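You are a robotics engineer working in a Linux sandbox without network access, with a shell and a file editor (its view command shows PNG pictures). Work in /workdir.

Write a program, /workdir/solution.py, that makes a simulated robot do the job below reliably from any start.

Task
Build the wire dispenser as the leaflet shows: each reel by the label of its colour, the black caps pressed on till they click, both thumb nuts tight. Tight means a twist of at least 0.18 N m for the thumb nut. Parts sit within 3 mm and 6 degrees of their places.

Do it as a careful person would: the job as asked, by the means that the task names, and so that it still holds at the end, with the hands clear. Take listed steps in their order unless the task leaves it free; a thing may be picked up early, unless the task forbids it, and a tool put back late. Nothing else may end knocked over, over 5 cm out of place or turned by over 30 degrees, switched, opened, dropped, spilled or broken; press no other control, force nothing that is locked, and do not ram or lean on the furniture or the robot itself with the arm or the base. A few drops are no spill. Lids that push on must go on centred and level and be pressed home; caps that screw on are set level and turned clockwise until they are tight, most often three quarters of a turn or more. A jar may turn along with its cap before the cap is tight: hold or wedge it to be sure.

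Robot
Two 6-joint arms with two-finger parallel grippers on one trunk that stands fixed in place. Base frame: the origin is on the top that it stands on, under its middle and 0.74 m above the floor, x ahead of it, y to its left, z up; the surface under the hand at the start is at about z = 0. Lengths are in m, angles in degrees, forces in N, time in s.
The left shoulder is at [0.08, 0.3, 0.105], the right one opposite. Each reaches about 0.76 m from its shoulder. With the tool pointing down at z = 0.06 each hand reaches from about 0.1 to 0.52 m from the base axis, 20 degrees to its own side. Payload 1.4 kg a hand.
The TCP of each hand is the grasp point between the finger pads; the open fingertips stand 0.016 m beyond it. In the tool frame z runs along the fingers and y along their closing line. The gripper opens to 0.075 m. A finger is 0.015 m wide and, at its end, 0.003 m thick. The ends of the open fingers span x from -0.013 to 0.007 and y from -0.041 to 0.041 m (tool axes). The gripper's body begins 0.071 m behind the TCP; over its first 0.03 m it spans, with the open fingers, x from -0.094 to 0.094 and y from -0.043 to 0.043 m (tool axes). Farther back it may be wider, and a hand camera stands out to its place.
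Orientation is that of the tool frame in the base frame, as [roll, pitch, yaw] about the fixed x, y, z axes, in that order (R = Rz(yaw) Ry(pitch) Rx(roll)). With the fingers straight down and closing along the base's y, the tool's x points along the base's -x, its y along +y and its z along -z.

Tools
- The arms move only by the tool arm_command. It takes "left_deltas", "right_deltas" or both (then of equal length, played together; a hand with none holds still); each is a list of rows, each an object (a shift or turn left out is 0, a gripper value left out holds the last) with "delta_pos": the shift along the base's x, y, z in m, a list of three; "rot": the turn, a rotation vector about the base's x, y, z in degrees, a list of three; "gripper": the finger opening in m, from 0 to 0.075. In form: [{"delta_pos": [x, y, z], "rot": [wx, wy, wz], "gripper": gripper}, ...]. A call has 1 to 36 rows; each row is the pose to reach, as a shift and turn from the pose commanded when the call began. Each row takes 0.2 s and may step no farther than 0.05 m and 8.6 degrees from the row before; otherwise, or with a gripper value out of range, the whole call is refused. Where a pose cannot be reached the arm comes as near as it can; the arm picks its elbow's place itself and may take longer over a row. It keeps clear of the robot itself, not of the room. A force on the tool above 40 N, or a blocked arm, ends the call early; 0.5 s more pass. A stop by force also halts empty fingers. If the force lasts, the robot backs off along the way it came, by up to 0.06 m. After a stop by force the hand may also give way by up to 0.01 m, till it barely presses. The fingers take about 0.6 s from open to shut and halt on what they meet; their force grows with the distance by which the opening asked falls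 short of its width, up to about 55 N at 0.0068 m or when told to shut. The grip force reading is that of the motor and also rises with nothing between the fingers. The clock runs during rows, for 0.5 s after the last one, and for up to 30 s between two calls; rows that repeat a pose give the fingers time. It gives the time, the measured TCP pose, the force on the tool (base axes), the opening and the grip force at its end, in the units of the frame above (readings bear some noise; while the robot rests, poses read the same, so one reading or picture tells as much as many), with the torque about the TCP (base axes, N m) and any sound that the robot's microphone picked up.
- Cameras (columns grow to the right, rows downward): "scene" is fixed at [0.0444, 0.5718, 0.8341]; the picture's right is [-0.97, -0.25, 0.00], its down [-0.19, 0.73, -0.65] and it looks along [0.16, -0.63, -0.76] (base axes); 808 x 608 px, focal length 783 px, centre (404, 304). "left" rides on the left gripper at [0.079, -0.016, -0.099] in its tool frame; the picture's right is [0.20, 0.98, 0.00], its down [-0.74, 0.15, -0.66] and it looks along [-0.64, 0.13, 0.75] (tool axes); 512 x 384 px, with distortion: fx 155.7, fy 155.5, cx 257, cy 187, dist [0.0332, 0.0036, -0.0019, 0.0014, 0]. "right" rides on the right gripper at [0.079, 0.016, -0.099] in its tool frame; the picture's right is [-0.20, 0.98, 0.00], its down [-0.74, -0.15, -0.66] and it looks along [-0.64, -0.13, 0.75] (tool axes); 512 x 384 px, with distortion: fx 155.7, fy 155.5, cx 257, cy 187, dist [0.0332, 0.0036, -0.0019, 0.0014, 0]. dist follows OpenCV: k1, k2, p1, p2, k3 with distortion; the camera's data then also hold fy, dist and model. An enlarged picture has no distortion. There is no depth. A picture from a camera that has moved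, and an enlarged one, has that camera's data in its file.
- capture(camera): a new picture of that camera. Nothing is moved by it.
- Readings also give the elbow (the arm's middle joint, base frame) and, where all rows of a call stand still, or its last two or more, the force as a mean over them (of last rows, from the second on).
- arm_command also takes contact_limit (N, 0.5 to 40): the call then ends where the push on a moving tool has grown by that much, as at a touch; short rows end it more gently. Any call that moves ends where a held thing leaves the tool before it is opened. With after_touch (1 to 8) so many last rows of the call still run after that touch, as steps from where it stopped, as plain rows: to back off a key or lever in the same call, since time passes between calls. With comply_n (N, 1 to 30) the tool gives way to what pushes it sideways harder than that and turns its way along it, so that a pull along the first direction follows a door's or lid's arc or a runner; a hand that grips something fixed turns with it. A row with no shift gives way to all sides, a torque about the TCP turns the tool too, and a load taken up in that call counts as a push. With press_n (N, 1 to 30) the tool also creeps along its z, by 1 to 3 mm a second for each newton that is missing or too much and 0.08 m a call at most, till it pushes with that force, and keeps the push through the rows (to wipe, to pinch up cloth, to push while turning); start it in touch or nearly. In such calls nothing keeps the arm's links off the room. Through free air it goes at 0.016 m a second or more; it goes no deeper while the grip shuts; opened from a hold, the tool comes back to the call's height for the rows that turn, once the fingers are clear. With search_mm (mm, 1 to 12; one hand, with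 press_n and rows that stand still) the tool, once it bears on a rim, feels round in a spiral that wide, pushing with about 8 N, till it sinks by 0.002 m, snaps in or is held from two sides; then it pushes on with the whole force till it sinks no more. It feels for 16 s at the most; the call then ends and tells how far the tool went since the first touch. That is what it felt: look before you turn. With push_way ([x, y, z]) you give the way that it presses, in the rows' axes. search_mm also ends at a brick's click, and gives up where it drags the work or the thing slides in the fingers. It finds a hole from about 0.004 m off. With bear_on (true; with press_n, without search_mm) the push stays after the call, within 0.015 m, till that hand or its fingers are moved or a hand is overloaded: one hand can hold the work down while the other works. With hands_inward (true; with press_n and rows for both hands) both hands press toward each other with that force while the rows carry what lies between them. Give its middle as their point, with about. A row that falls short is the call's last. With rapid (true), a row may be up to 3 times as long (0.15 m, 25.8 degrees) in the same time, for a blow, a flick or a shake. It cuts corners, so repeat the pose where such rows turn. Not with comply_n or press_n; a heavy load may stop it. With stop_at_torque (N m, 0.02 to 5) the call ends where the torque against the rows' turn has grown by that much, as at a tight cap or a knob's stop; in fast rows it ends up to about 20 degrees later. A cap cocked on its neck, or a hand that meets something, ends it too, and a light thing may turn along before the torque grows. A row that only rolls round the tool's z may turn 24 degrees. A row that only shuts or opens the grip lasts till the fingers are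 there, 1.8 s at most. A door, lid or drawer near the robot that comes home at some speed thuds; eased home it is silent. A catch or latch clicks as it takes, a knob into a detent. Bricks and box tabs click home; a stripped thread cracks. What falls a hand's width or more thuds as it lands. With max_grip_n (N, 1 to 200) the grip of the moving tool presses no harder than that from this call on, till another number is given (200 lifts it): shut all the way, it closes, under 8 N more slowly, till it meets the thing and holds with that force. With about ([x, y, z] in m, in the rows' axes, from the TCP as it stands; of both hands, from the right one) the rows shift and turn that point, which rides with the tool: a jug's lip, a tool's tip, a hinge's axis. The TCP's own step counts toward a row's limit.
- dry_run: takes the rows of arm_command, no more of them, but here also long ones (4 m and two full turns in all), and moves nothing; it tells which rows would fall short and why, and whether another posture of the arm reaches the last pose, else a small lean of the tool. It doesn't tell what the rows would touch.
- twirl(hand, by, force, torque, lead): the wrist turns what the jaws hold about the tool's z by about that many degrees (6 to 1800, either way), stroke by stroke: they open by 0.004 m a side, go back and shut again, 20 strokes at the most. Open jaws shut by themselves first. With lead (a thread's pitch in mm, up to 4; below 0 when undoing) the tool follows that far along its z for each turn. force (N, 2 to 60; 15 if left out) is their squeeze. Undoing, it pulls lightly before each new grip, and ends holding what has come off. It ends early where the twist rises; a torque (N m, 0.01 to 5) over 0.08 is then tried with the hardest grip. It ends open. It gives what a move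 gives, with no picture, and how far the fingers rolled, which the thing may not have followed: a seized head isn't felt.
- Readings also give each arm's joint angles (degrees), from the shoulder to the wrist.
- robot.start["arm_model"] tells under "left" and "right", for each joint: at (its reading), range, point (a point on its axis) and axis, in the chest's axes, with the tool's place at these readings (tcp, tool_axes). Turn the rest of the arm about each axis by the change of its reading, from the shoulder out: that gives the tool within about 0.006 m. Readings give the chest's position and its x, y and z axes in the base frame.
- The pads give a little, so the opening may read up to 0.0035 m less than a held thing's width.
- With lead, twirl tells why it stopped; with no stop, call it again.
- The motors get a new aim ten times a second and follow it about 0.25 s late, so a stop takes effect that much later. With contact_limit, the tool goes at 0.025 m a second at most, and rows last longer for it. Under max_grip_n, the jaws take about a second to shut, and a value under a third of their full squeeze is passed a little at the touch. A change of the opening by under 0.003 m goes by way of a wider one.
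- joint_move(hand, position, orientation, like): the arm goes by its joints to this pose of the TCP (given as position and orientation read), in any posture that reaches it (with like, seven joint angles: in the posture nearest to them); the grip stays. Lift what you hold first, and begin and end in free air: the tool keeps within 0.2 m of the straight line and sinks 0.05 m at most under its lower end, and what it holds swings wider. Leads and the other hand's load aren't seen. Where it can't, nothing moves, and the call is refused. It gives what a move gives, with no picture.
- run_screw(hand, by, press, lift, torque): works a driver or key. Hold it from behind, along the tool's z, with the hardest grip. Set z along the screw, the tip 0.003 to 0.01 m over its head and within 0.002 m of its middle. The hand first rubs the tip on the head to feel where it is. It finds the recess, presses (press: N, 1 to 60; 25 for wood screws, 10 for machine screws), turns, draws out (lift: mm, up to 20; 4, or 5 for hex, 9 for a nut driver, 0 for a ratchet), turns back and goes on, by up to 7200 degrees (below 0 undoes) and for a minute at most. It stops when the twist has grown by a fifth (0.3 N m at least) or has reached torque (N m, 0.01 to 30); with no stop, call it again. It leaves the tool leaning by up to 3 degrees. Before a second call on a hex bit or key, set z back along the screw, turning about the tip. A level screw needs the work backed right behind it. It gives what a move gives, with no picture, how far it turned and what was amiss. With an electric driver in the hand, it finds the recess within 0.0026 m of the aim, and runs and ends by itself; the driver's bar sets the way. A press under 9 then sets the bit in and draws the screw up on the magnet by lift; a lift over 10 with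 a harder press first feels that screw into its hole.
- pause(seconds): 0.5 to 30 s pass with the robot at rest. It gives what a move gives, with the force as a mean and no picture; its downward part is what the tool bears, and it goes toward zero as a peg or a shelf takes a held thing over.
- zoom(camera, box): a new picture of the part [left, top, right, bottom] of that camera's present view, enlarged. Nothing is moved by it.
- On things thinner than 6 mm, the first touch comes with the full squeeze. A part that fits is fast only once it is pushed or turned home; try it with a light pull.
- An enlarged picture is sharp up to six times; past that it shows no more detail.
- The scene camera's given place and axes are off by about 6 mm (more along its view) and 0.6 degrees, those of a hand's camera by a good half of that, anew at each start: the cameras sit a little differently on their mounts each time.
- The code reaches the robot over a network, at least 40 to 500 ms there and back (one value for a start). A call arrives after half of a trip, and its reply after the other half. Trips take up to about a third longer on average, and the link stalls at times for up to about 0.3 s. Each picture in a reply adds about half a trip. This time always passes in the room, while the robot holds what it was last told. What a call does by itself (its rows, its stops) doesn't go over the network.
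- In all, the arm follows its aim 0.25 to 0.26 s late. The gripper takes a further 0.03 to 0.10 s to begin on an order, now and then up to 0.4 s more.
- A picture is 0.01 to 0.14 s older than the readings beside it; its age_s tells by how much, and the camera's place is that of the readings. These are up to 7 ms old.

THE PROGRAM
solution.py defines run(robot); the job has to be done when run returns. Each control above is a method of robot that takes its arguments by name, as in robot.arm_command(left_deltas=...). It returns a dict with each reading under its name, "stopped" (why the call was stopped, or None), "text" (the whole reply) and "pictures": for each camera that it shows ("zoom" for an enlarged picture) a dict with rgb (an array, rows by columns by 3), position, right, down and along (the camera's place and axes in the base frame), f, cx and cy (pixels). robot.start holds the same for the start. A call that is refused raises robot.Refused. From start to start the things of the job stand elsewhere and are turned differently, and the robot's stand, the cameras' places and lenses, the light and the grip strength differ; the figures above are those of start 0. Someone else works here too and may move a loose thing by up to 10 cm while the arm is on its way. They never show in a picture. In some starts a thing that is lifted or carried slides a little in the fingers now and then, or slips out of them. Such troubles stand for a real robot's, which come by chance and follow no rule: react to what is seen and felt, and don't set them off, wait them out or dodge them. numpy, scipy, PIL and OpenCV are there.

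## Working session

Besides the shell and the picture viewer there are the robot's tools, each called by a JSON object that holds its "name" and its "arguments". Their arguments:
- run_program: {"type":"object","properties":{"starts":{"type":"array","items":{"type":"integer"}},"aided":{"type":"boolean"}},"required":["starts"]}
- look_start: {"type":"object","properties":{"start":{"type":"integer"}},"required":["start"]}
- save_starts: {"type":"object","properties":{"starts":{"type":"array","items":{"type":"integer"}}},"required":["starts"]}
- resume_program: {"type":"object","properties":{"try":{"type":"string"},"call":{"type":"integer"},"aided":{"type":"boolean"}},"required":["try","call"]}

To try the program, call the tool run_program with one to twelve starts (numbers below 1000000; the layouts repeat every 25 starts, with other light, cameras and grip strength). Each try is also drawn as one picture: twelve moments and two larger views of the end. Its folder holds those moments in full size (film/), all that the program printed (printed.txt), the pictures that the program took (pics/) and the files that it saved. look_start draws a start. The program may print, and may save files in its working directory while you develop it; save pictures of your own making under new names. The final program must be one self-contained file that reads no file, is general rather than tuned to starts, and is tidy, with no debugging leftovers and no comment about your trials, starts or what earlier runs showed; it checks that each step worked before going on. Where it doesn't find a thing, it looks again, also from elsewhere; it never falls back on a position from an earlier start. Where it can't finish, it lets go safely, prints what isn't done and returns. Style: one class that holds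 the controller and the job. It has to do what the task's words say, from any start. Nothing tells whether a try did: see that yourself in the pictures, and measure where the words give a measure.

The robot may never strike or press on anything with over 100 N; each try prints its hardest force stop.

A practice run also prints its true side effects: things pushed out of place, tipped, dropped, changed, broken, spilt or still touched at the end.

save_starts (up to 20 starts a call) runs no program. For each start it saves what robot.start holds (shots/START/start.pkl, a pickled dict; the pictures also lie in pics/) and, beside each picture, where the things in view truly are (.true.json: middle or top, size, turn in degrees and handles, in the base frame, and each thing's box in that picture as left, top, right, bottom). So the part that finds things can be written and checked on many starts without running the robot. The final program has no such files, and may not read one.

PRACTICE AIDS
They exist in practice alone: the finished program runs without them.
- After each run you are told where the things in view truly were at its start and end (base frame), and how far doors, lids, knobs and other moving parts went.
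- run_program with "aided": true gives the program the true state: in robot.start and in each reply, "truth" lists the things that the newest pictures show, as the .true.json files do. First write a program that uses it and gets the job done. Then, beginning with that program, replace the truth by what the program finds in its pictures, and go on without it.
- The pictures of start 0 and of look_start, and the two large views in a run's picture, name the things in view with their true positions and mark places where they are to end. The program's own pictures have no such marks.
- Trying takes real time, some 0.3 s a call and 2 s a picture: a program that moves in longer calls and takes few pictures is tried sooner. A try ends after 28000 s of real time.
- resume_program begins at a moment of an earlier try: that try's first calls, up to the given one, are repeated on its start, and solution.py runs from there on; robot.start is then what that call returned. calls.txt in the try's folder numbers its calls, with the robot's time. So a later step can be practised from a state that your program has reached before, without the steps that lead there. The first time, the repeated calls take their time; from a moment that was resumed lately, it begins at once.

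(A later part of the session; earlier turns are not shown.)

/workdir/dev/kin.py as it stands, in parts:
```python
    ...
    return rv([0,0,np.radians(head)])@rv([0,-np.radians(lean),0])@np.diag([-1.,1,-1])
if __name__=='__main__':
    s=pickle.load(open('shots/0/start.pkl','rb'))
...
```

{"name": "run_program", "arguments": {"starts": [8]}}

```text
start 8: the program ran to its end; ended at 24 s after 26 calls; force stops 0; side effects: none; picture: runs/005_start8/film.png
truly, at the start (base frame, m): felt washer middle [0.23, 0.237, 0.004], turned -163.0 degrees; blue wire reel middle [0.346, 0.161, 0.015], turned 137.0 degrees; nylon roller middle [0.214, -0.181, 0.007], turned 136.0 degrees; felt washer middle [0.264, 0.102, 0.004], turned -26.0 degrees; green wire reel middle [0.488, 0.175, 0.015], turned 22.0 degrees; nylon roller middle [0.199, -0.243, 0.007], turned 178.0 degrees; felt washer middle [0.415, 0.314, 0.004], turned 11.0 degrees; red wire reel middle [0.132, 0.097, 0.015], turned -141.0 degrees; nylon roller middle [0.2, -0.011, 0.007], turned -30.0 degrees; roller guard middle [0.485, -0.352, 0.015], turned -100.0 degrees; spindle cap middle [0.168, -0.291, 0.008], turned 9.0 degrees; spindle cap middle [0.285, -0.238, 0.008], turned -25.0 degrees; spindle cap middle [0.353, -0.285, 0.008], turned 31.0 degrees; thumb nut middle [0.379, -0.333, 0.007], turned 130.0 degrees; yellow jig peg middle [0.405, 0.391, 0.027], turned 90.0 degrees; yellow jig peg middle [0.355, 0.391, 0.027], turned 90.0 degrees
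truly, at the end (base frame, m): felt washer middle [0.23, 0.237, 0.004], turned -163.0 degrees; blue wire reel middle [0.346, 0.161, 0.015], turned 137.0 degrees; nylon roller middle [0.214, -0.181, 0.007], turned 136.0 degrees; felt washer middle [0.264, 0.102, 0.004], turned -26.0 degrees; green wire reel middle [0.488, 0.175, 0.015], turned 22.0 degrees; nylon roller middle [0.199, -0.243, 0.007], turned 178.0 degrees; felt washer middle [0.415, 0.314, 0.004], turned 11.0 degrees; red wire reel middle [0.132, 0.097, 0.015], turned -141.0 degrees; nylon roller middle [0.2, -0.011, 0.007], turned -30.0 degrees; roller guard middle [0.485, -0.352, 0.015], turned -100.0 degrees; spindle cap middle [0.168, -0.291, 0.008], turned 9.0 degrees; spindle cap middle [0.285, -0.238, 0.008], turned -25.0 degrees; spindle cap middle [0.353, -0.285, 0.008], turned 31.0 degrees; thumb nut middle [0.153, -0.39, 0.007], turned 93.0 degrees; thumb nut middle [0.379, -0.333, 0.007], turned 130.0 degrees; yellow jig peg middle [0.405, 0.391, 0.027], turned 90.0 degrees
entation: [-179.5, 0.5, -179.5]
left_ft_force: [-0.5, -0.3, -0.7]
left_mean force: [-0.31, -0.17, -0.22]
left_moment: [-0.01, 0.04, 0.05]
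left_width: 0.0749
left_grasp_force: 0.0
left_joint angles: [0.3, 24.7, 0.0, 73.1, 81.7, 89.5, 0.8]
left_elbow: [0.1883, 0.302, 0.3453]
right_position: [0.2487, -0.0505, 0.1111]
right_orientation: [179.8, -0.1, -144.6]
right_ft_force: [-3.1, -3.0, -1.3]
right_mean force: [-2.82, -3.37, -1.52]
right_moment: [0.04, 0.01, 0.02]
right_width: 0.075
right_grasp_force: 0.1
right_joint angles: [50.6, 18.3, 0.0, 86.4, 75.3, 89.8, 15.2]
right_elbow: [0.1262, -0.2189, 0.3569]
chest position: [0.0002, 0.0002, 0.1051]
chest axes: [[1.0, 0.0, 0.0], [0.0, 1.0, 0.0], [0.0, 0.0, 1.0]]
dry_run 0.44 [] None None
right hand would fall short: row 1 (row 1: joint 4 at its end (1 is at the shoulder); short by 0.274 m and 0.0 degrees; no clear posture reaches the last pose from here)
joint_move 2.14 [] None 22.7
time: 22.7
left_position: [0.3994, 0.2961, 0.1304]
left_orientation: [-179.5, 0.5, -179.5]
left_ft_force: [0.5, 0.8, -0.2]
left_moment: [-0.01, 0.01, 0.0]
left_width: 0.0749
left_grasp_force: 0.1
left_joint angles: [0.3, 24.7, 0.0, 73.1, 81.7, 89.5, 0.8]
left_elbow: [0.1883, 0.302, 0.3453]
right_position: [0.2003, -0.4005, 0.1201]
right_orientation: [-179.5, -0.4, 179.1]
right_ft_force: [2.6, -1.0, 1.6]
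right_moment: [-0.03, 0.0, -0.01]
right_width: 0.075
right_grasp_force: 0.1
right_joint angles: [-28.2, -13.5, 0.0, 117.7, 75.9, 90.6, -27.3]
right_elbow: [0.0237, -0.2803, 0.3634]
chest position: [0.0002, 0.0002, 0.1051]
chest axes: [[1.0, -0.0001, 0.0], [0.0001, 1.0, 0.0], [0.0, 0.0, 1.0]]
arm_command 1.48 [] None 23.5
time: 23.5
left_position: [0.3994, 0.2963, 0.1304]
left_orientation: [-179.5, 0.5, -179.5]
left_ft_force: [0.9, -0.6, 0.1]
left_mean force: [0.04, 0.0, -0.07]
left_moment: [0.01, 0.0, -0.01]
left_width: 0.0749
left_grasp_force: 0.0
left_joint angles: [0.3, 24.7, 0.0, 73.1, 81.7, 89.5, 0.8]
left_elbow: [0.1883, 0.302, 0.3453]
right_position: [0.1999, -0.4007, 0.1202]
right_orientation: [-179.7, -0.1, 179.5]
right_ft_force: [2.3, -1.0, 1.3]
right_mean force: [2.32, -0.84, 1.38]
right_moment: [-0.02, 0.09, -0.04]
right_width: 0.075
right_grasp_force: 0.0
right_joint angles: [-28.5, -13.8, 0.0, 117.8, 75.9, 90.3, -28.1]
right_elbow: [0.0229, -0.2783, 0.3604]
right joints allow a turn about the tool's z of: [160.0, -90.0]
chest position: [0.0002, 0.0002, 0.1051]
chest axes: [[1.0, 0.0, 0.0], [0.0, 1.0, 0.0], [0.0, 0.0, 1.0]]
```

```bash
cd /workdir; d=$(ls -d runs/* | tail -1); ls $d $d/pics | tr '\n' ' '; cat $d/printed.txt
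```

```text
runs/005_start8: calls.txt film film.png log.pkl pics printed.txt solution.py  runs/005_start8/pics: 000_left.json 000_left.png 000_right.json 000_right.png 000_scene.json 000_scene.png 003_right.json 003_right.png 004_zoom.json 004_zoom.png 007_right.json 007_right.png 008_zoom.json 008_zoom.png 010_right.json 010_right.png 011_zoom.json 011_zoom.png 014_right.json 014_right.png 015_zoom.json 015_zoom.png 017_right.json 017_right.png 018_zoom.json 018_zoom.png 020_right.json 020_right.png 021_zoom.json 021_zoom.png 024_right.json 024_right.png 025_zoom.json 025_zoom.png arm_command 1.42 [] None 1.4
right [0.33, -0.2, 0.13] err [-1.4 -0.9 -2.2] [ 0.1  0.9 -0.1] [2.9, 1.1, 0.4] [20.0, 13.4, 0.0, 89.1, 78.2, 89.6, 0.1]
time: 1.4
left_position: [0.3992, 0.2963, 0.1303]
left_orientation: [-179.5, 0.5, -179.5]
left_ft_force: [-0.5, -0.5, -0.4]
left_moment: [0.01, -0.01, 0.01]
left_width: 0.0749
left_grasp_force: 0.0
left_joint angles: [0.3, 24.7, 0.0, 73.1, 81.7, 89.5, 0.8]
left_elbow: [0.1883, 0.302, 0.3453]
right_position: [0.3286, -0.2009, 0.1278]
right_orientation: [179.6, -0.8, -160.1]
right_ft_force: [2.9, 1.1, 0.4]
right_moment: [-0.07, 0.0, 0.0]
right_width: 0.075
right_grasp_force: 0.0
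right_joint angles: [20.0, 13.4, 0.0, 89.1, 78.2, 89.6, 0.1]
right_elbow: [0.1351, -0.2706, 0.3628]
right joints allow a turn about the tool's z of: [120.0, -120.0]
chest position: [0.0002, 0.0002, 0.1051]
chest axes: [[1.0, 0.0, 0.0], [0.0, 1.0, 0.0], [0.0, 0.0, 1.0]]
arm_command 1.34 [] None 2.9
right [0.33, -0.1, 0.11] err [-1.6 -0.2  0.9] [0.3 0.2 0.5] [-4.2, -1.4, -1.5] [35.8, 23.6, 0.0, 79.1, 77.1, 89.6, 5.3]
capture 1.59 ['right'] None None
zoom 1.69 ['zoom'] None None
arm_command 1.75 [] None 5.1
right [0.36, -0.09, 0.09] err [-2.6 -1.8  0.3] [0.1 0.2 1.3] [-4.4, -2.4, -2.0] [31.4, 29.2, 0.0, 75.7, 75.3, 89.8, 30.2]
capture 1.65 ['right'] None None
zoom 1.17 ['zoom'] None None
arm_command 1.56 [] None 7.5
right [0.33, -0.15, 0.09] err [-3.2 -0.9 -1.4] [-0.1  0.6  1.4] [2.9, 1.1, 0.5] [21.9, 12.6, 0.0, 98.9, 69.1, 89.9, 60.6]
capture 1.47 ['right'] None None
zoom 1.13 ['zoom'] None None
arm_command 3.39 [] None 11.8
right [0.3, -0.09, 0.09] err [-0.1  2.3  0.3] [ 0.4 -0.  -1.5] [1.1, -0.1, 0.4] [44.6, 19.4, 0.0, 89.6, 70.7, 89.7, -24.0]
capture 1.84 ['right'] None None
zoom 1.19 ['zoom'] None None
arm_command 1.92 [] None 14.2
right [0.38, -0.05, 0.11] err [-3.  -2.1 -1.3] [-0.6  0.7  1.5] [-3.8, -2.5, -1.1] [38.1, 20.6, 0.0, 83.6, 56.7, 90.6, 1.5]
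capture 1.6 ['right'] None None
zoom 1.16 ['zoom'] None None
arm_command 2.15 [] None 16.8
right [0.25, -0.2, 0.11] err [ 0.7  1.9 -0.7] [ 0.6 -0.4 -0.9] [2.5, 1.1, 0.6] [29.5, 6.0, 0.0, 104.2, 79.1, 90.5, -4.7]
capture 1.56 ['right'] None None
zoom 1.31 ['zoom'] None None
arm_command 2.17 [] None 19.1
right [0.25, -0.05, 0.11] err [-1.3 -1.5  1.1] [-0.   0.2  0.8] [-2.1, -2.1, -1.1] [50.6, 18.2, 0.0, 86.5, 75.3, 89.8, 14.8]
capture 1.51 ['right'] None None
zoom 1.06 ['zoom'] None None
pause 1.32 [] None 20.8
time: 20.8
left_position: [0.3993, 0.2963, 0.1304]
left_orientation: [-179.5, 0.5, -179.5]
left_ft_force: [-0.5, -0.3, -0.7]
left_mean force: [-0.31, -0.17, -0.22]
left_moment: [-0.01, 0.04, 0.05]
left_width: 0.0749
left_grasp_force: 0.0
left_joint angles: [0.3, 24.7, 0.0, 73.1, 81.7, 89.5, 0.8]
left_elbow: [0.1883, 0.302, 0.3453]
right_position: [0.2487, -0.0505, 0.1111]
right_orientation: [179.8, -0.1, -144.6]
right_ft_force: [-3.1, -3.0, -1.3]
right_mean force: [-2.82, -3.37, -1.52]
right_moment: [0.04, 0.01, 0.02]
right_width: 0.075
right_grasp_force: 0.1
right_joint angles: [50.6, 18.3, 0.0, 86.4, 75.3, 89.8, 15.2]
right_elbow: [0.1262, -0.2189, 0.3569]
chest position: [0.0002, 0.0002, 0.1051]
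chest axes: [[1.0, 0.0, 0.0], [0.0, 1.0, 0.0], [0.0, 0.0, 1.0]]
dry_run 0.44 [] None None
right hand would fall short: row 1 (row 1: joint 4 at its end (1 is at the shoulder); short by 0.274 m and 0.0 degrees; no clear posture reaches the last pose from here)
joint_move 2.14 [] None 22.7
time: 22.7
left_position: [0.3994, 0.2961, 0.1304]
left_orientation: [-179.5, 0.5, -179.5]
left_ft_force: [0.5, 0.8, -0.2]
left_moment: [-0.01, 0.01, 0.0]
left_width: 0.0749
left_grasp_force: 0.1
left_joint angles: [0.3, 24.7, 0.0, 73.1, 81.7, 89.5, 0.8]
left_elbow: [0.1883, 0.302, 0.3453]
right_position: [0.2003, -0.4005, 0.1201]
right_orientation: [-179.5, -0.4, 179.1]
right_ft_force: [2.6, -1.0, 1.6]
right_moment: [-0.03, 0.0, -0.01]
right_width: 0.075
right_grasp_force: 0.1
right_joint angles: [-28.2, -13.5, 0.0, 117.7, 75.9, 90.6, -27.3]
right_elbow: [0.0237, -0.2803, 0.3634]
chest position: [0.0002, 0.0002, 0.1051]
chest axes: [[1.0, -0.0001, 0.0], [0.0001, 1.0, 0.0], [0.0, 0.0, 1.0]]
arm_command 1.48 [] None 23.5
time: 23.5
left_position: [0.3994, 0.2963, 0.1304]
left_orientation: [-179.5, 0.5, -179.5]
left_ft_force: [0.9, -0.6, 0.1]
left_mean force: [0.04, 0.0, -0.07]
left_moment: [0.01, 0.0, -0.01]
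left_width: 0.0749
left_grasp_force: 0.0
left_joint angles: [0.3, 24.7, 0.0, 73.1, 81.7, 89.5, 0.8]
left_elbow: [0.1883, 0.302, 0.3453]
right_position: [0.1999, -0.4007, 0.1202]
right_orientation: [-179.7, -0.1, 179.5]
right_ft_force: [2.3, -1.0, 1.3]
right_mean force: [2.32, -0.84, 1.38]
right_moment: [-0.02, 0.09, -0.04]
right_width: 0.075
right_grasp_force: 0.0
right_joint angles: [-28.5, -13.8, 0.0, 117.8, 75.9, 90.3, -28.1]
right_elbow: [0.0229, -0.2783, 0.3604]
right joints allow a turn about the tool's z of: [160.0, -90.0]
chest position: [0.0002, 0.0002, 0.1051]
chest axes: [[1.0, 0.0, 0.0], [0.0, 1.0, 0.0], [0.0, 0.0, 1.0]]
```

```bash
cd /workdir; cat > dev/mont.py <<'E'
import sys,cv2,numpy as np
def mont(ims,cols,out='/workdir/pics/t.png',w=None,names=None):
    w=w or ims[0].shape[1]; h=int(w*ims[0].shape[0]/ims[0].shape[1])
    ims=[cv2.resize(i,(w,h),interpolation=cv2.INTER_AREA) for i in ims]
    if names:
        for i,n in zip(ims,names): cv2.putText(i,str(n),(4,16),0,0.5,(0,0,255),2)
    while len(ims)%cols: ims.append(ims[0]*0)
    cv2.imwrite(out,np.vstack([np.hstack(ims[i:i+cols]) for i in range(0,len(ims),cols)]))
if __name__=='__main__':
    fs=sys.argv[3:]
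    mont([cv2.imread(f) for f in fs],int(sys.argv[1]),w=int(sys.argv[2]),names=[f.split('/')[-1][:-4] for f in fs])
E
cd runs/005_start8/pics; python3 ../../../dev/mont.py 3 512 003_right.png 007_right.png 014_right.png 004_zoom.png 008_zoom.png 015_zoom.png 017_right.png 018_zoom.png 011_zoom.png; cat 004_zoom.json; python3 -c "
import cv2; print(cv2.imread('004_zoom.png').shape)"
```

```text
{"position": [0.2519, -0.1266, 0.2107], "right": [-0.3198, 0.9474, 0.0056], "down": [0.7154, 0.2377, 0.6571], "along": [0.6212, 0.2141, -0.7538], "f": 316.8, "cx": 258.6, "cy": 251.8, "age_s": 0.039}(384, 512, 3)
```

View /workdir/pics/t.png

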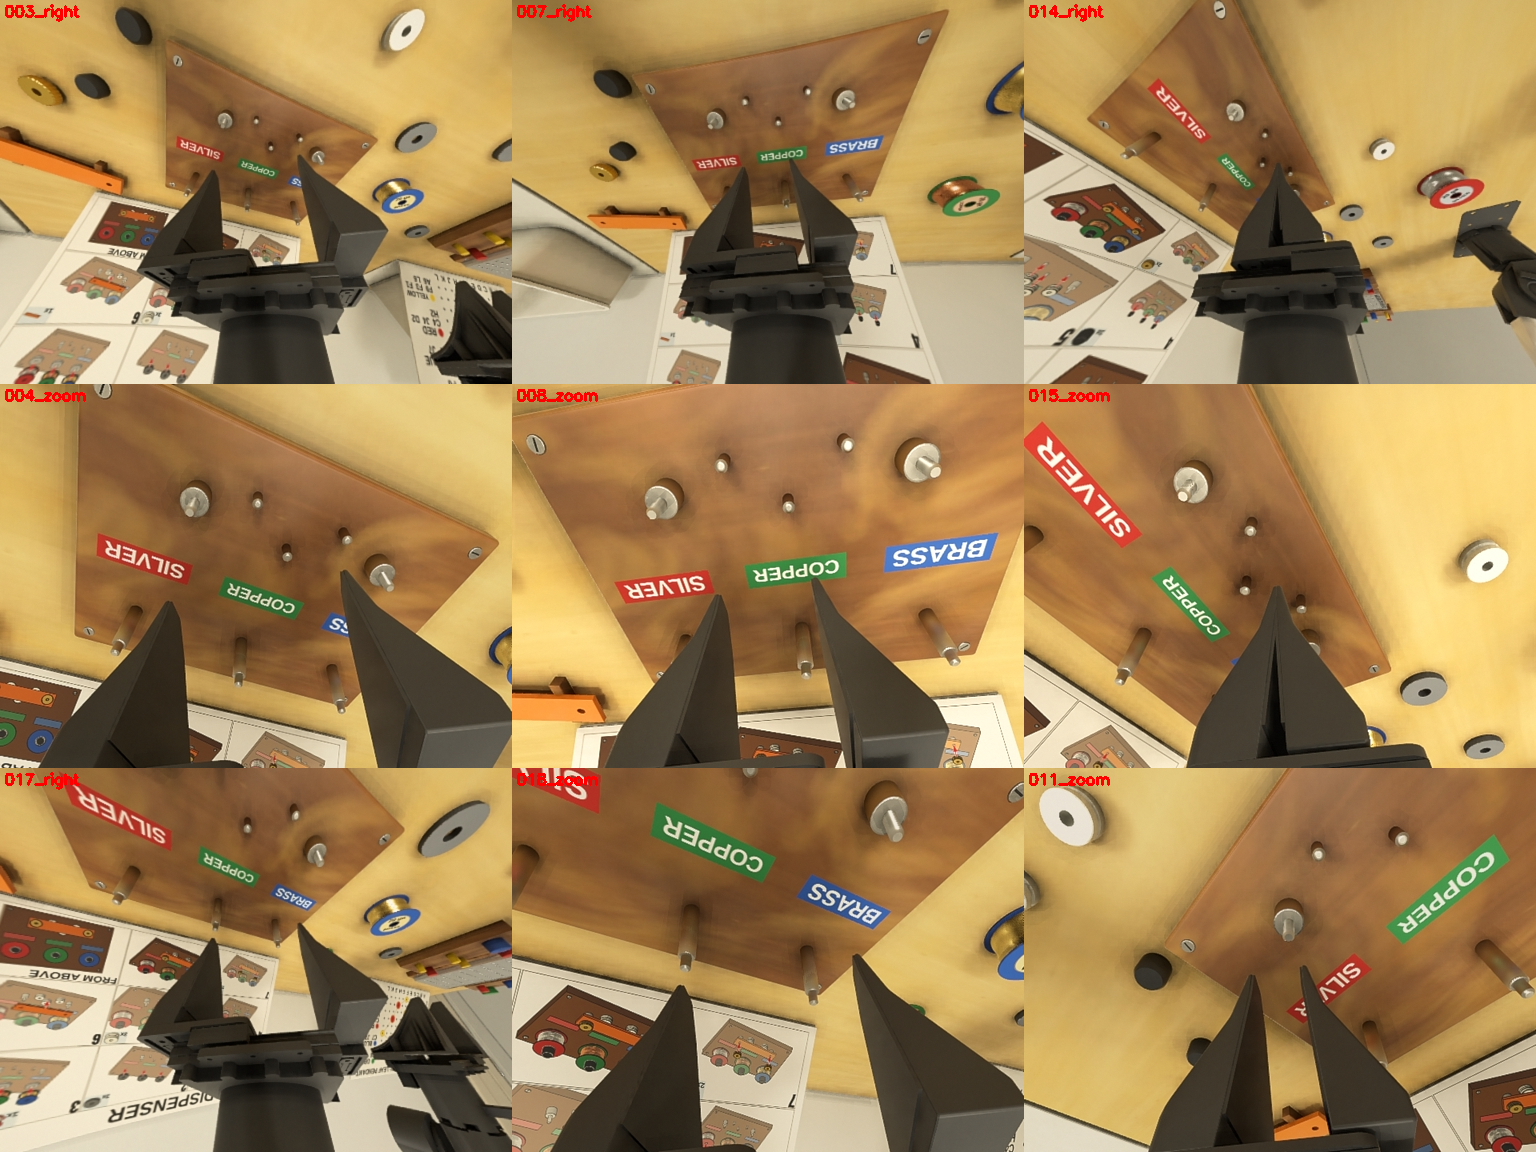

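```bash
cd /workdir; cat > dev/cam.py <<'E'
import numpy as np, cv2, json
from scipy.spatial.transform import Rotation as Rot
def load(fn):
    p=json.load(open(fn[:-4]+'.json')); p={k:(np.array(v) if isinstance(v,list) else v) for k,v in p.items()}
    p['rgb']=cv2.imread(fn)[...,::-1].copy(); return p
def pose(p):
    return np.array(p['position'],float), Rot.from_matrix(np.array([p['right'],p['down'],p['along']]).T).as_matrix()
def unp(p,uv,z,T=None):
    t,R=T or pose(p); d=R@np.array([(uv[0]-p['cx'])/p['f'],(uv[1]-p['cy'])/p['f'],1]); return t+d*(z-t[2])/d[2]
E
cat > dev/t1.py <<'E'
from cam import *
p=load('../runs/003_start5/pics/011_zoom.png')
np.set_printoptions(precision=1,suppress=True)
F={'s1':(89,200),'s2':(608,72),'s3':(727,414),'s4':(189,554),'c1':(58,185),'c2':(625,46),'c3':(757,432),'c4':(172,587),
'B1':(137,348),'B2':(277,313),'B3':(286,347),'B4':(146,383),'G1':(329,300),'G2':(466,266),'G3':(476,300),'G4':(338,334),'R1':(519,252),'R2':(655,218),'R3':(665,252),'R4':(529,287),
'sp1':(184,253),'sp2':(374,205),'sp3':(561,158),'p1':(381,458),'p2':(432,391),'p3':(514,424),'st1':(299,452),'st2':(581,380)}
X={k:unp(p,v,0.018) for k,v in F.items()}
c=np.mean([X[k] for k in('s1','s2','s3','s4')],0); print(c)
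for k,v in X.items(): print(k,(v-c)[:2]*1000)
for a,b in(('sp1',(183,209)),('sp2',(380,161)),('sp3',(574,113)),('p1',(383,448)),('p2',(433,381)),('st1',(300,429)),('st1',(299,441)),('sp1',(183,219))):
    zs=np.arange(0.018,0.1,0.0005); e=[np.linalg.norm(unp(p,b,z)[:2]-X[a][:2]) for z in zs]; print(a,zs[np.argmin(e)]-0.018)
E
cd dev; python3 t1.py
```

```text
[ 0.4 -0.2  0. ]
s1 [ 83.  116.9]
s2 [  81.9 -116.9]
s3 [ -82.7 -116.6]
s4 [-82.1 116.6]
c1 [ 93.3 128. ]
c2 [  92. -128.]
c3 [ -93.7 -126.1]
c4 [-94. 127.]
B1 [ 11.5 114.3]
B2 [11.1 53. ]
B3 [-4.8 53.5]
B4 [ -4.8 114.6]
G1 [11.  30.1]
G2 [ 10.5 -30.6]
G3 [ -5.6 -30.1]
G4 [-4.9 30.7]
R1 [ 10.7 -54.3]
R2 [  10.4 -115.2]
R3 [  -5.8 -114.4]
R4 [ -5.8 -53.6]
sp1 [48.2 83.9]
sp2 [48.2 -0.6]
sp3 [ 48.  -84.8]
p1 [-63.   28.6]
p2 [-40.1  -0.3]
p3 [-63.3 -29.2]
st1 [-51.4  60.9]
st2 [-52.  -62.2]
sp1 0.04550000000000004
sp2 0.04400000000000004
sp3 0.04400000000000004
p1 0.013000000000000012
p2 0.01200000000000001
st1 0.02850000000000003
st1 0.014000000000000016
sp1 0.03550000000000003
```

```bash
cd /workdir; cat > dev/vis0.py <<'E'
import numpy as np, cv2
from scipy.spatial.transform import Rotation as Rot
def rv(v): return cv2.Rodrigues(np.asarray(v,float))[0]
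class View:
    def __init__(s,p):
        s.rgb=p['rgb'].astype(np.float32); s.t=np.array(p['position'],float)
        s.R=Rot.from_matrix(np.array([p['right'],p['down'],p['along']]).T).as_matrix()
        s.f=np.array([p['f'],p.get('fy',p['f'])]); s.dist=p.get('dist'); s.c=np.array([p['cx'],p['cy']])-0.5
    def project(s,X,t=None,R=None):
        d=(X-(s.t if t is None else t))@(s.R if R is None else R)
        z=np.maximum(d[...,2:],1e-3); n=d[...,:2]/z
        if s.dist is not None:
            k1,k2,p1,p2,k3=s.dist; x,y=n[...,0],n[...,1]; r=x*x+y*y; g=1+k1*r+k2*r*r
            n=np.stack([x*g+2*p1*x*y+p2*(r+2*x*x),y*g+p1*(r+2*y*y)+2*p2*x*y],-1)
        return n*s.f+s.c
    def sample(s,uv):
        uv=uv.astype(np.float32); return cv2.remap(s.rgb,uv[...,0],uv[...,1],cv2.INTER_LINEAR,borderValue=(np.nan,)*3)
    def ortho(s,c,half,z,res):
        xs=np.arange(half[0],-half[0],-res)+c[0]; ys=np.arange(half[1],-half[1],-res)+c[1]
        X=np.stack([*np.meshgrid(xs,ys,indexing='ij'),np.full((len(xs),len(ys)),z)],-1)
        return s.sample(s.project(X)),X
CH={'blue':(-1,0,1),'green':(-1,1,0),'red':(1,-1,0),'metal':(-0.3,0,1),'wood':(0,-1,0)}
def ring(c,r,n):
    a=np.arange(n)*2*np.pi/n; N=np.c_[np.cos(a),np.sin(a),0*a]; return np.array(c)+r*N,N
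def rect(c,hx,hy,step,m=0.0015):
    P=[];N=[]
    for s in(1,-1):
        for y in np.linspace(-hy+m,hy-m,int(2*hy/step)+1): P.append([s*hx,y,0]);N.append([s,0,0])
        for x in np.linspace(-hx+m,hx-m,int(2*hx/step)+1): P.append([x,s*hy,0]);N.append([0,s,0])
    return np.array(P)+c,np.array(N,float)
def edges(v,P,N,W,rng):
    uv=v.project(P); T=np.cross(N,[0,0,1.]); t=v.project(P+1e-4*T)-uv; n=np.c_[-t[:,1],t[:,0]]; n/=np.linalg.norm(n,axis=1)[:,None]+1e-12
    k=((v.project(P+1e-4*N)-uv)*n).sum(1)/1e-4; n*=np.sign(k)[:,None]; k=np.abs(k)
    half=np.maximum(rng*k,2.0); M=int(np.ceil(min(half.max(),40)/0.5)); s=np.arange(-M-3,M+4)*0.5
    c=v.sample(uv[:,None]+s[None,:,None]*n[:,None])
    c=c/(np.nanmean(c,(1,2),keepdims=True)+10)
    F=(c*W[:,None]).sum(-1); g=np.nan_to_num(F[:,:-4]+F[:,1:-3]-F[:,3:-1]-F[:,4:])/2; s=s[2:-2]
    gm=np.where(np.abs(s)[None]<=half[:,None],g,-1); gm[:,[0,-1]]=-1
    i=gm.argmax(1); r=np.arange(len(i)); a,b,d=g[r,i-1],g[r,i],g[r,np.minimum(i+1,len(s)-1)]
    off=s[i]+0.5*np.clip(0.5*(a-d)/np.minimum(a-2*b+d,-1e-6),-.5,.5)
    ok=(b>0.08)&(b>=a)&(b>=d)&np.isfinite(c).all((1,2))
    return uv+off[:,None]*n,n,ok,k
E
cat > dev/t2.py <<'E'
from cam import *
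from vis0 import *
import glob,warnings; warnings.simplefilter('ignore')
from mont import mont
TOP=0.016
def model(step=0.003):
    L=[]
    for nm,y in(('blue',.085),('green',0),('red',-.085)): L.append((nm,*rect([0.003,y,0],.008,.031,step)))
    for x in(-1,1):
        for y in(-1,1): L.append(('metal',*ring([x*.083,y*.118,0.0008],.004,16)))
    for y in(-1,1): L.append(('metal',*ring([-.052,y*.062,0.016],.008,24)))
    return np.vstack([l[1] for l in L]),np.vstack([l[2] for l in L]),np.vstack([np.tile(CH[l[0]],(len(l[1]),1)) for l in L]).astype(float)
def coarse(v,B):
    im,X=v.ortho(B,(.07,.17),B[2],0.001); im=np.nan_to_num(im)+1; c=im/im.sum(-1,keepdims=True)
    S=[np.clip((c[...,2]-.42)*10,0,1),np.clip((c[...,1]-.42)*10,0,1),np.clip((c[...,0]-2*c[...,1]-.05)*8,0,1)]
    best=None
    for ang in range(-8,9,2):
      for sc in (.94,1,1.06):
        tot=0
        for s_,y in zip(S,(.085,0,-.085)):
            T=np.zeros((60,260),np.float32); q=np.array([[.011,y+.031],[.011,y-.031],[-.005,y-.031],[-.005,y+.031]])*sc@rv([0,0,np.radians(ang)])[:2,:2].T
            cv2.fillPoly(T,[np.int32(np.c_[130-q[:,1]*1000,30-q[:,0]*1000])],1); T-=0.7*(cv2.dilate(T,np.ones((7,7)))-T)
            tot=tot+cv2.matchTemplate(s_.astype(np.float32),T,cv2.TM_CCORR)
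        _,m,_,l=cv2.minMaxLoc(tot)
        if best is None or m>best[0]: best=(m,ang,sc,X[l[1]+30,l[0]+130])
    m,ang,sc,c=best; Rz=rv([0,0,-np.radians(ang)])
    v.t=Rz@(v.t-c)/sc; v.R=Rz@v.R; return m
def fit(v,P,N,W):
    for rng in(.004,.003,.002,.001,.001):
        q,n,ok,k=edges(v,P,N,W,rng)
        for it in range(4):
            f=lambda x:((v.project(P,v.t+x[:3],rv(x[3:])@v.R)-q)*n).sum(1)
            r=f(np.zeros(6)); J=np.array([(f(1e-6*e)-r)/1e-6 for e in np.eye(6)]).T
            sg=max(0.3,1.5*np.median(np.abs(r[ok]))); w=ok/(1+(r/sg)**2)**1
            x=-np.linalg.solve(J.T@(J*w[:,None])+np.diag([1e2]*3+[1]*3),J.T@(w*r)); v.t=v.t+x[:3]; v.R=rv(x[3:])@v.R
    return q,n,ok&(np.abs(r)<1),r
if __name__=='__main__':
    np.set_printoptions(precision=1,suppress=True)
    P,N,W=model(); ims=[]
    for fn in sorted(glob.glob('../runs/005_start8/pics/0*[tm].png'))[2:]:
        v=View(load(fn)); t0,R0=v.t.copy(),v.R.copy(); B=np.array([.375,-.08,TOP])
        m=coarse(v,B); q,n,ok,r=fit(v,P,N,W)
        print(fn[-13:],int(m),ok.sum(),r[ok].std().round(2),(t0-v.t)*1000,Rot.from_matrix(v.R@R0.T).as_rotvec(degrees=True))
        im=cv2.resize(v.rgb[...,::-1].astype(np.uint8),None,fx=2,fy=2)
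        for u,o in zip(v.project(P),ok): cv2.circle(im,tuple(np.int32(np.clip(u,-99,999)*2+1).tolist()),1,(0,255,0) if o else (0,0,255),-1)
        ims.append(im)
    mont([ims[i] for i in (0,1,3,9)],2,w=800)
E
cd dev; python3 t2.py
```

```text
003_right.png 476 225 0.33 [369.5 -77.4  13.5] [-0.8  0.8  2.9]
/004_zoom.png 1082 213 0.4 [369.8 -77.6  13.7] [-0.8  0.7  2.8]
007_right.png 691 259 0.36 [372.3 -76.6  14.2] [-0.7  0.8  2.9]
/008_zoom.png 1252 134 0.24 [365.9 -69.4  19. ] [0.9 1.8 3.7]
010_right.png 731 175 0.35 [372.7 -77.   13.8] [-0.3  2.   3. ]
/011_zoom.png 915 127 0.42 [373.6 -78.2  14.4] [-0.5  1.5  2.7]
014_right.png 603 182 0.34 [367.  -79.7  13.4] [-1.   0.7  2.4]
/015_zoom.png 1012 159 0.37 [365.9 -79.3  13.2] [-1.   1.   2.5]
017_right.png 980 216 0.35 [371.7 -76.5  14.5] [-1.9  0.5  2.7]
/018_zoom.png 1199 133 0.41 [370.4 -76.1  13.8] [-1.6  1.   2.7]
020_right.png 240 148 0.27 [362.8 -77.1  10.3] [0.4 2.4 2.8]
/021_zoom.png 790 160 0.31 [365.6 -78.3  10.1] [-0.1  1.7  2.5]
024_right.png 231 234 0.34 [368.7 -76.3  13.9] [-1.   0.5  2.8]
/025_zoom.png 773 226 0.39 [369.  -76.6  14.1] [-1.1  0.5  2.8]
```

View /workdir/pics/t.png

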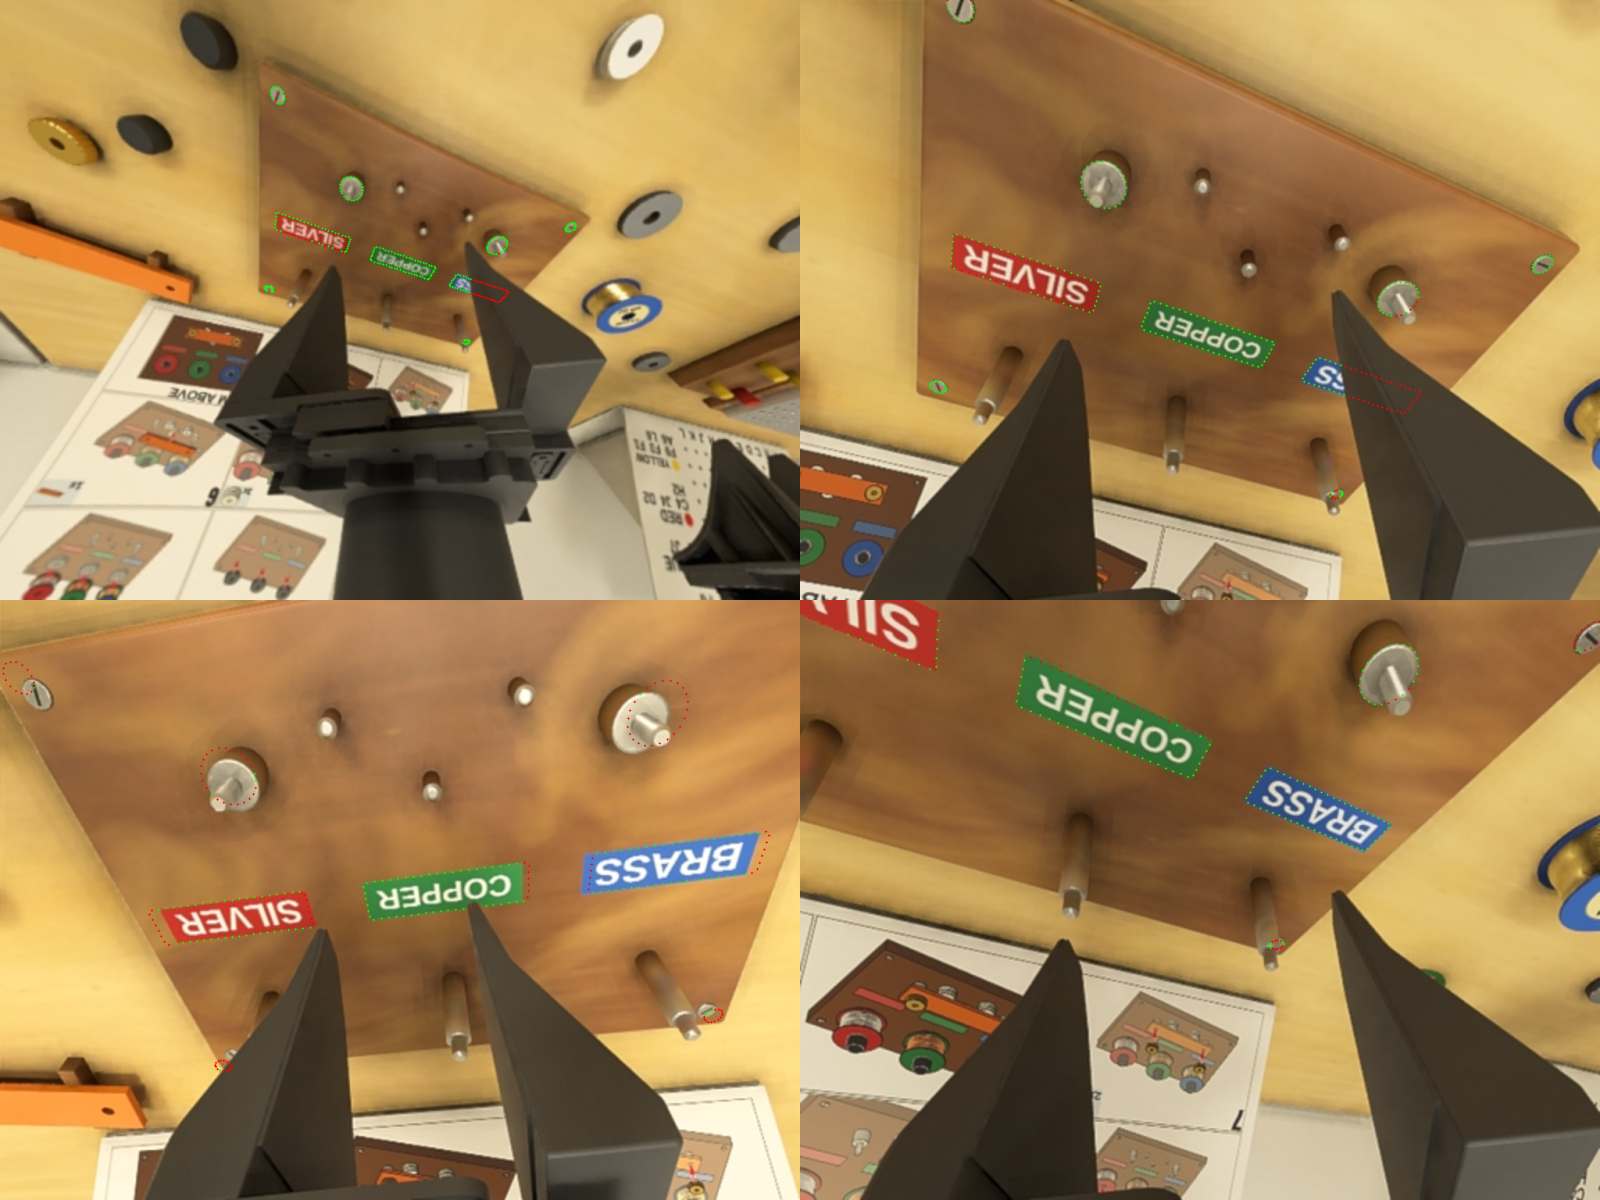

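```bash
cd /workdir
cat > dev/core0.py <<'E'
import numpy as np, cv2, time, pickle
from scipy.spatial.transform import Rotation as Rot
def rv(v): return cv2.Rodrigues(np.asarray(v,float))[0]
def toolR(head,lean):
    return rv([0,0,np.radians(head)])@rv([0,-np.radians(lean),0])@np.diag([-1.,1,-1])
BASE={'left':np.array([.06,.3]),'right':np.array([.06,-.3])}
class P:
    def __init__(s,robot):
        s.robot=robot; s.r=robot.start; s.log=[('start',{}, {k:v for k,v in robot.start.items() if k!='pictures'})]
        s.cmd={h:s.pose(h) for h in BASE}; s.n=0
    def pose(s,h):
        r=s.r; return np.array(r[h+'_position']),Rot.from_euler('xyz',r[h+'_orientation'],degrees=True).as_matrix()
    def call(s,n,**k):
        r=getattr(s.robot,n)(**k)
        if 'left_position' in r: s.r=r
        s.log.append((n,k,dict(r,cmd=dict(s.cmd))))
        if r['stopped']: print(n,r['stopped'])
        return r
    def rows(s,h,p,R,g=None,arc=True,step=0.03):
        p0,R0=s.cmd[h]; p=np.array(p); b=BASE[h]
        a0,a1=[np.arctan2(*(x[:2]-b)[::-1]) for x in(p0,p)]; r0,r1=[np.linalg.norm(x[:2]-b) for x in(p0,p)]
        Z=lambda a:rv([0,0,a]); w=Rot.from_matrix(Z(-a1)@R@R0.T@Z(a0)).as_rotvec()
        n=int(max((np.linalg.norm(p-p0)*1.3)/step,np.degrees(abs(a1-a0)+np.linalg.norm(w))/7.5))+1
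        rows=[]
        for i in range(1,n+1):
            u=i/n; a=a0+u*(a1-a0); r=r0+u*(r1-r0); x=np.array([b[0]+r*np.cos(a),b[1]+r*np.sin(a),p0[2]+u*(p[2]-p0[2])])
            rows.append({'delta_pos':(x-p0).tolist(),'rot':Rot.from_matrix(Z(a)@rv(u*w)@Z(-a0)).as_rotvec(degrees=True).tolist()})
            if g is not None: rows[-1]['gripper']=g
        return rows
    def go(s,h,p,R,g=None,**k):
        rows=s.rows(h,p,R,g); s.cmd[h]=(np.array(p),R)
        return s.call('arm_command',**{h+'_deltas':rows},**k)
    def park(s,h):
        sg=1 if h=='left' else -1; a=np.radians(115*sg)
        s.go(h,[*(BASE[h]+0.2*np.array([np.cos(a),np.sin(a)])),0.15],toolR(115*sg,0))
    def save(s): pickle.dump(s.log,open('log.pkl','wb'))
E
cat dev/core0.py dev/vis0.py > solution.py; cat >> solution.py <<'E'
def findboard(v):
    im,X=v.ortho((.36,-.1),(.16,.42),.016,0.002); im=np.nan_to_num(im)+1
    im=im/np.median(im[100:].reshape(-1,3),0)*[190,155,90]; c=im/im.sum(-1,keepdims=True)
    S=[np.clip((c[...,2]-.42)*10,0,1),np.clip((c[...,1]-.42)*10,0,1),np.clip((c[...,0]-2*c[...,1]-.0)*8,0,1)]
    tot=0
    for s_,y in zip(S,(.085,0,-.085)):
        T=np.zeros((20,130),np.float32); k=int(65-y*500); T[6:14,k-15:k+15]=1; T-=0.7*(cv2.dilate(T,np.ones((5,5)))-T)
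        tot=tot+cv2.matchTemplate(s_.astype(np.float32),T,cv2.TM_CCORR)
    _,m,_,l=cv2.minMaxLoc(tot); return X[l[1]+10,l[0]+65],m
def run(robot):
    s=P(robot); rng=np.random.default_rng(1)
    for h in BASE: s.park(h)
    v=View(s.call('capture',camera='scene')['pictures']['scene']); B,m=findboard(v); print(B,m)
    for x in (.22,.5):
        for y in (.25,-.1,-.45):
            uv=v.project(np.array([[x+a,y+b,0] for a in(-.15,.17) for b in(-.2,.2)]))
            b=np.r_[np.clip(uv.min(0),0,[790,590]),np.clip(uv.max(0),18,[808,608])]
            s.call('zoom',camera='scene',box=[int(i) for i in b])
    for h in BASE:
        sg=1 if h=='left' else -1
        s.go(h,[.3,sg*.25,.14],toolR(0,0))
        k=0
        while k<18:
            p=B+[rng.uniform(-.13,.04),rng.uniform(-.15,.15),0]; p[2]=rng.uniform(.095,.12)
            if k%3==0: p[1]+=sg*0.1
            d=p[:2]-BASE[h]; r=np.linalg.norm(d); az=np.degrees(np.arctan2(d[1],d[0]))
            lean=0 if r<.39 and rng.random()<.7 else rng.uniform(0,22)
            hd=az+rng.uniform(-70,70)*(1 if lean==0 else .4)
            if r>.38+lean*.005 or r<.14: 
                if rng.random()<.01: k+=1
                continue
            k+=1
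            s.go(h,p,toolR(hd,lean),[.075,.055,.025,.0][k%4])
            s.call('capture',camera=h)
            if k<5: s.call('zoom',camera=h,box=[192,120,320,216])
        p=np.array([B[0]-.06,np.clip(B[1],*((0.03,1) if sg>0 else(-1,-.03))),.11]); R=toolR(-sg*30,0)
        s.go(h,p,R,.075)
        for d in [(0,0,-2)]*3+[(1,0,0)]*4+[(-1,0,0)]*6+[(0,1,0)]*4+[(0,-1,0)]*6+[(0,0,0)]*2:
            p=p+np.array(d)*.001; s.go(h,p,R)
            if rng.random()<.4: s.call('capture',camera=h)
        s.go(h,[.3,sg*.25,.14],toolR(0,0)); s.park(h)
    s.save()
E
```

```text
(no output)
```

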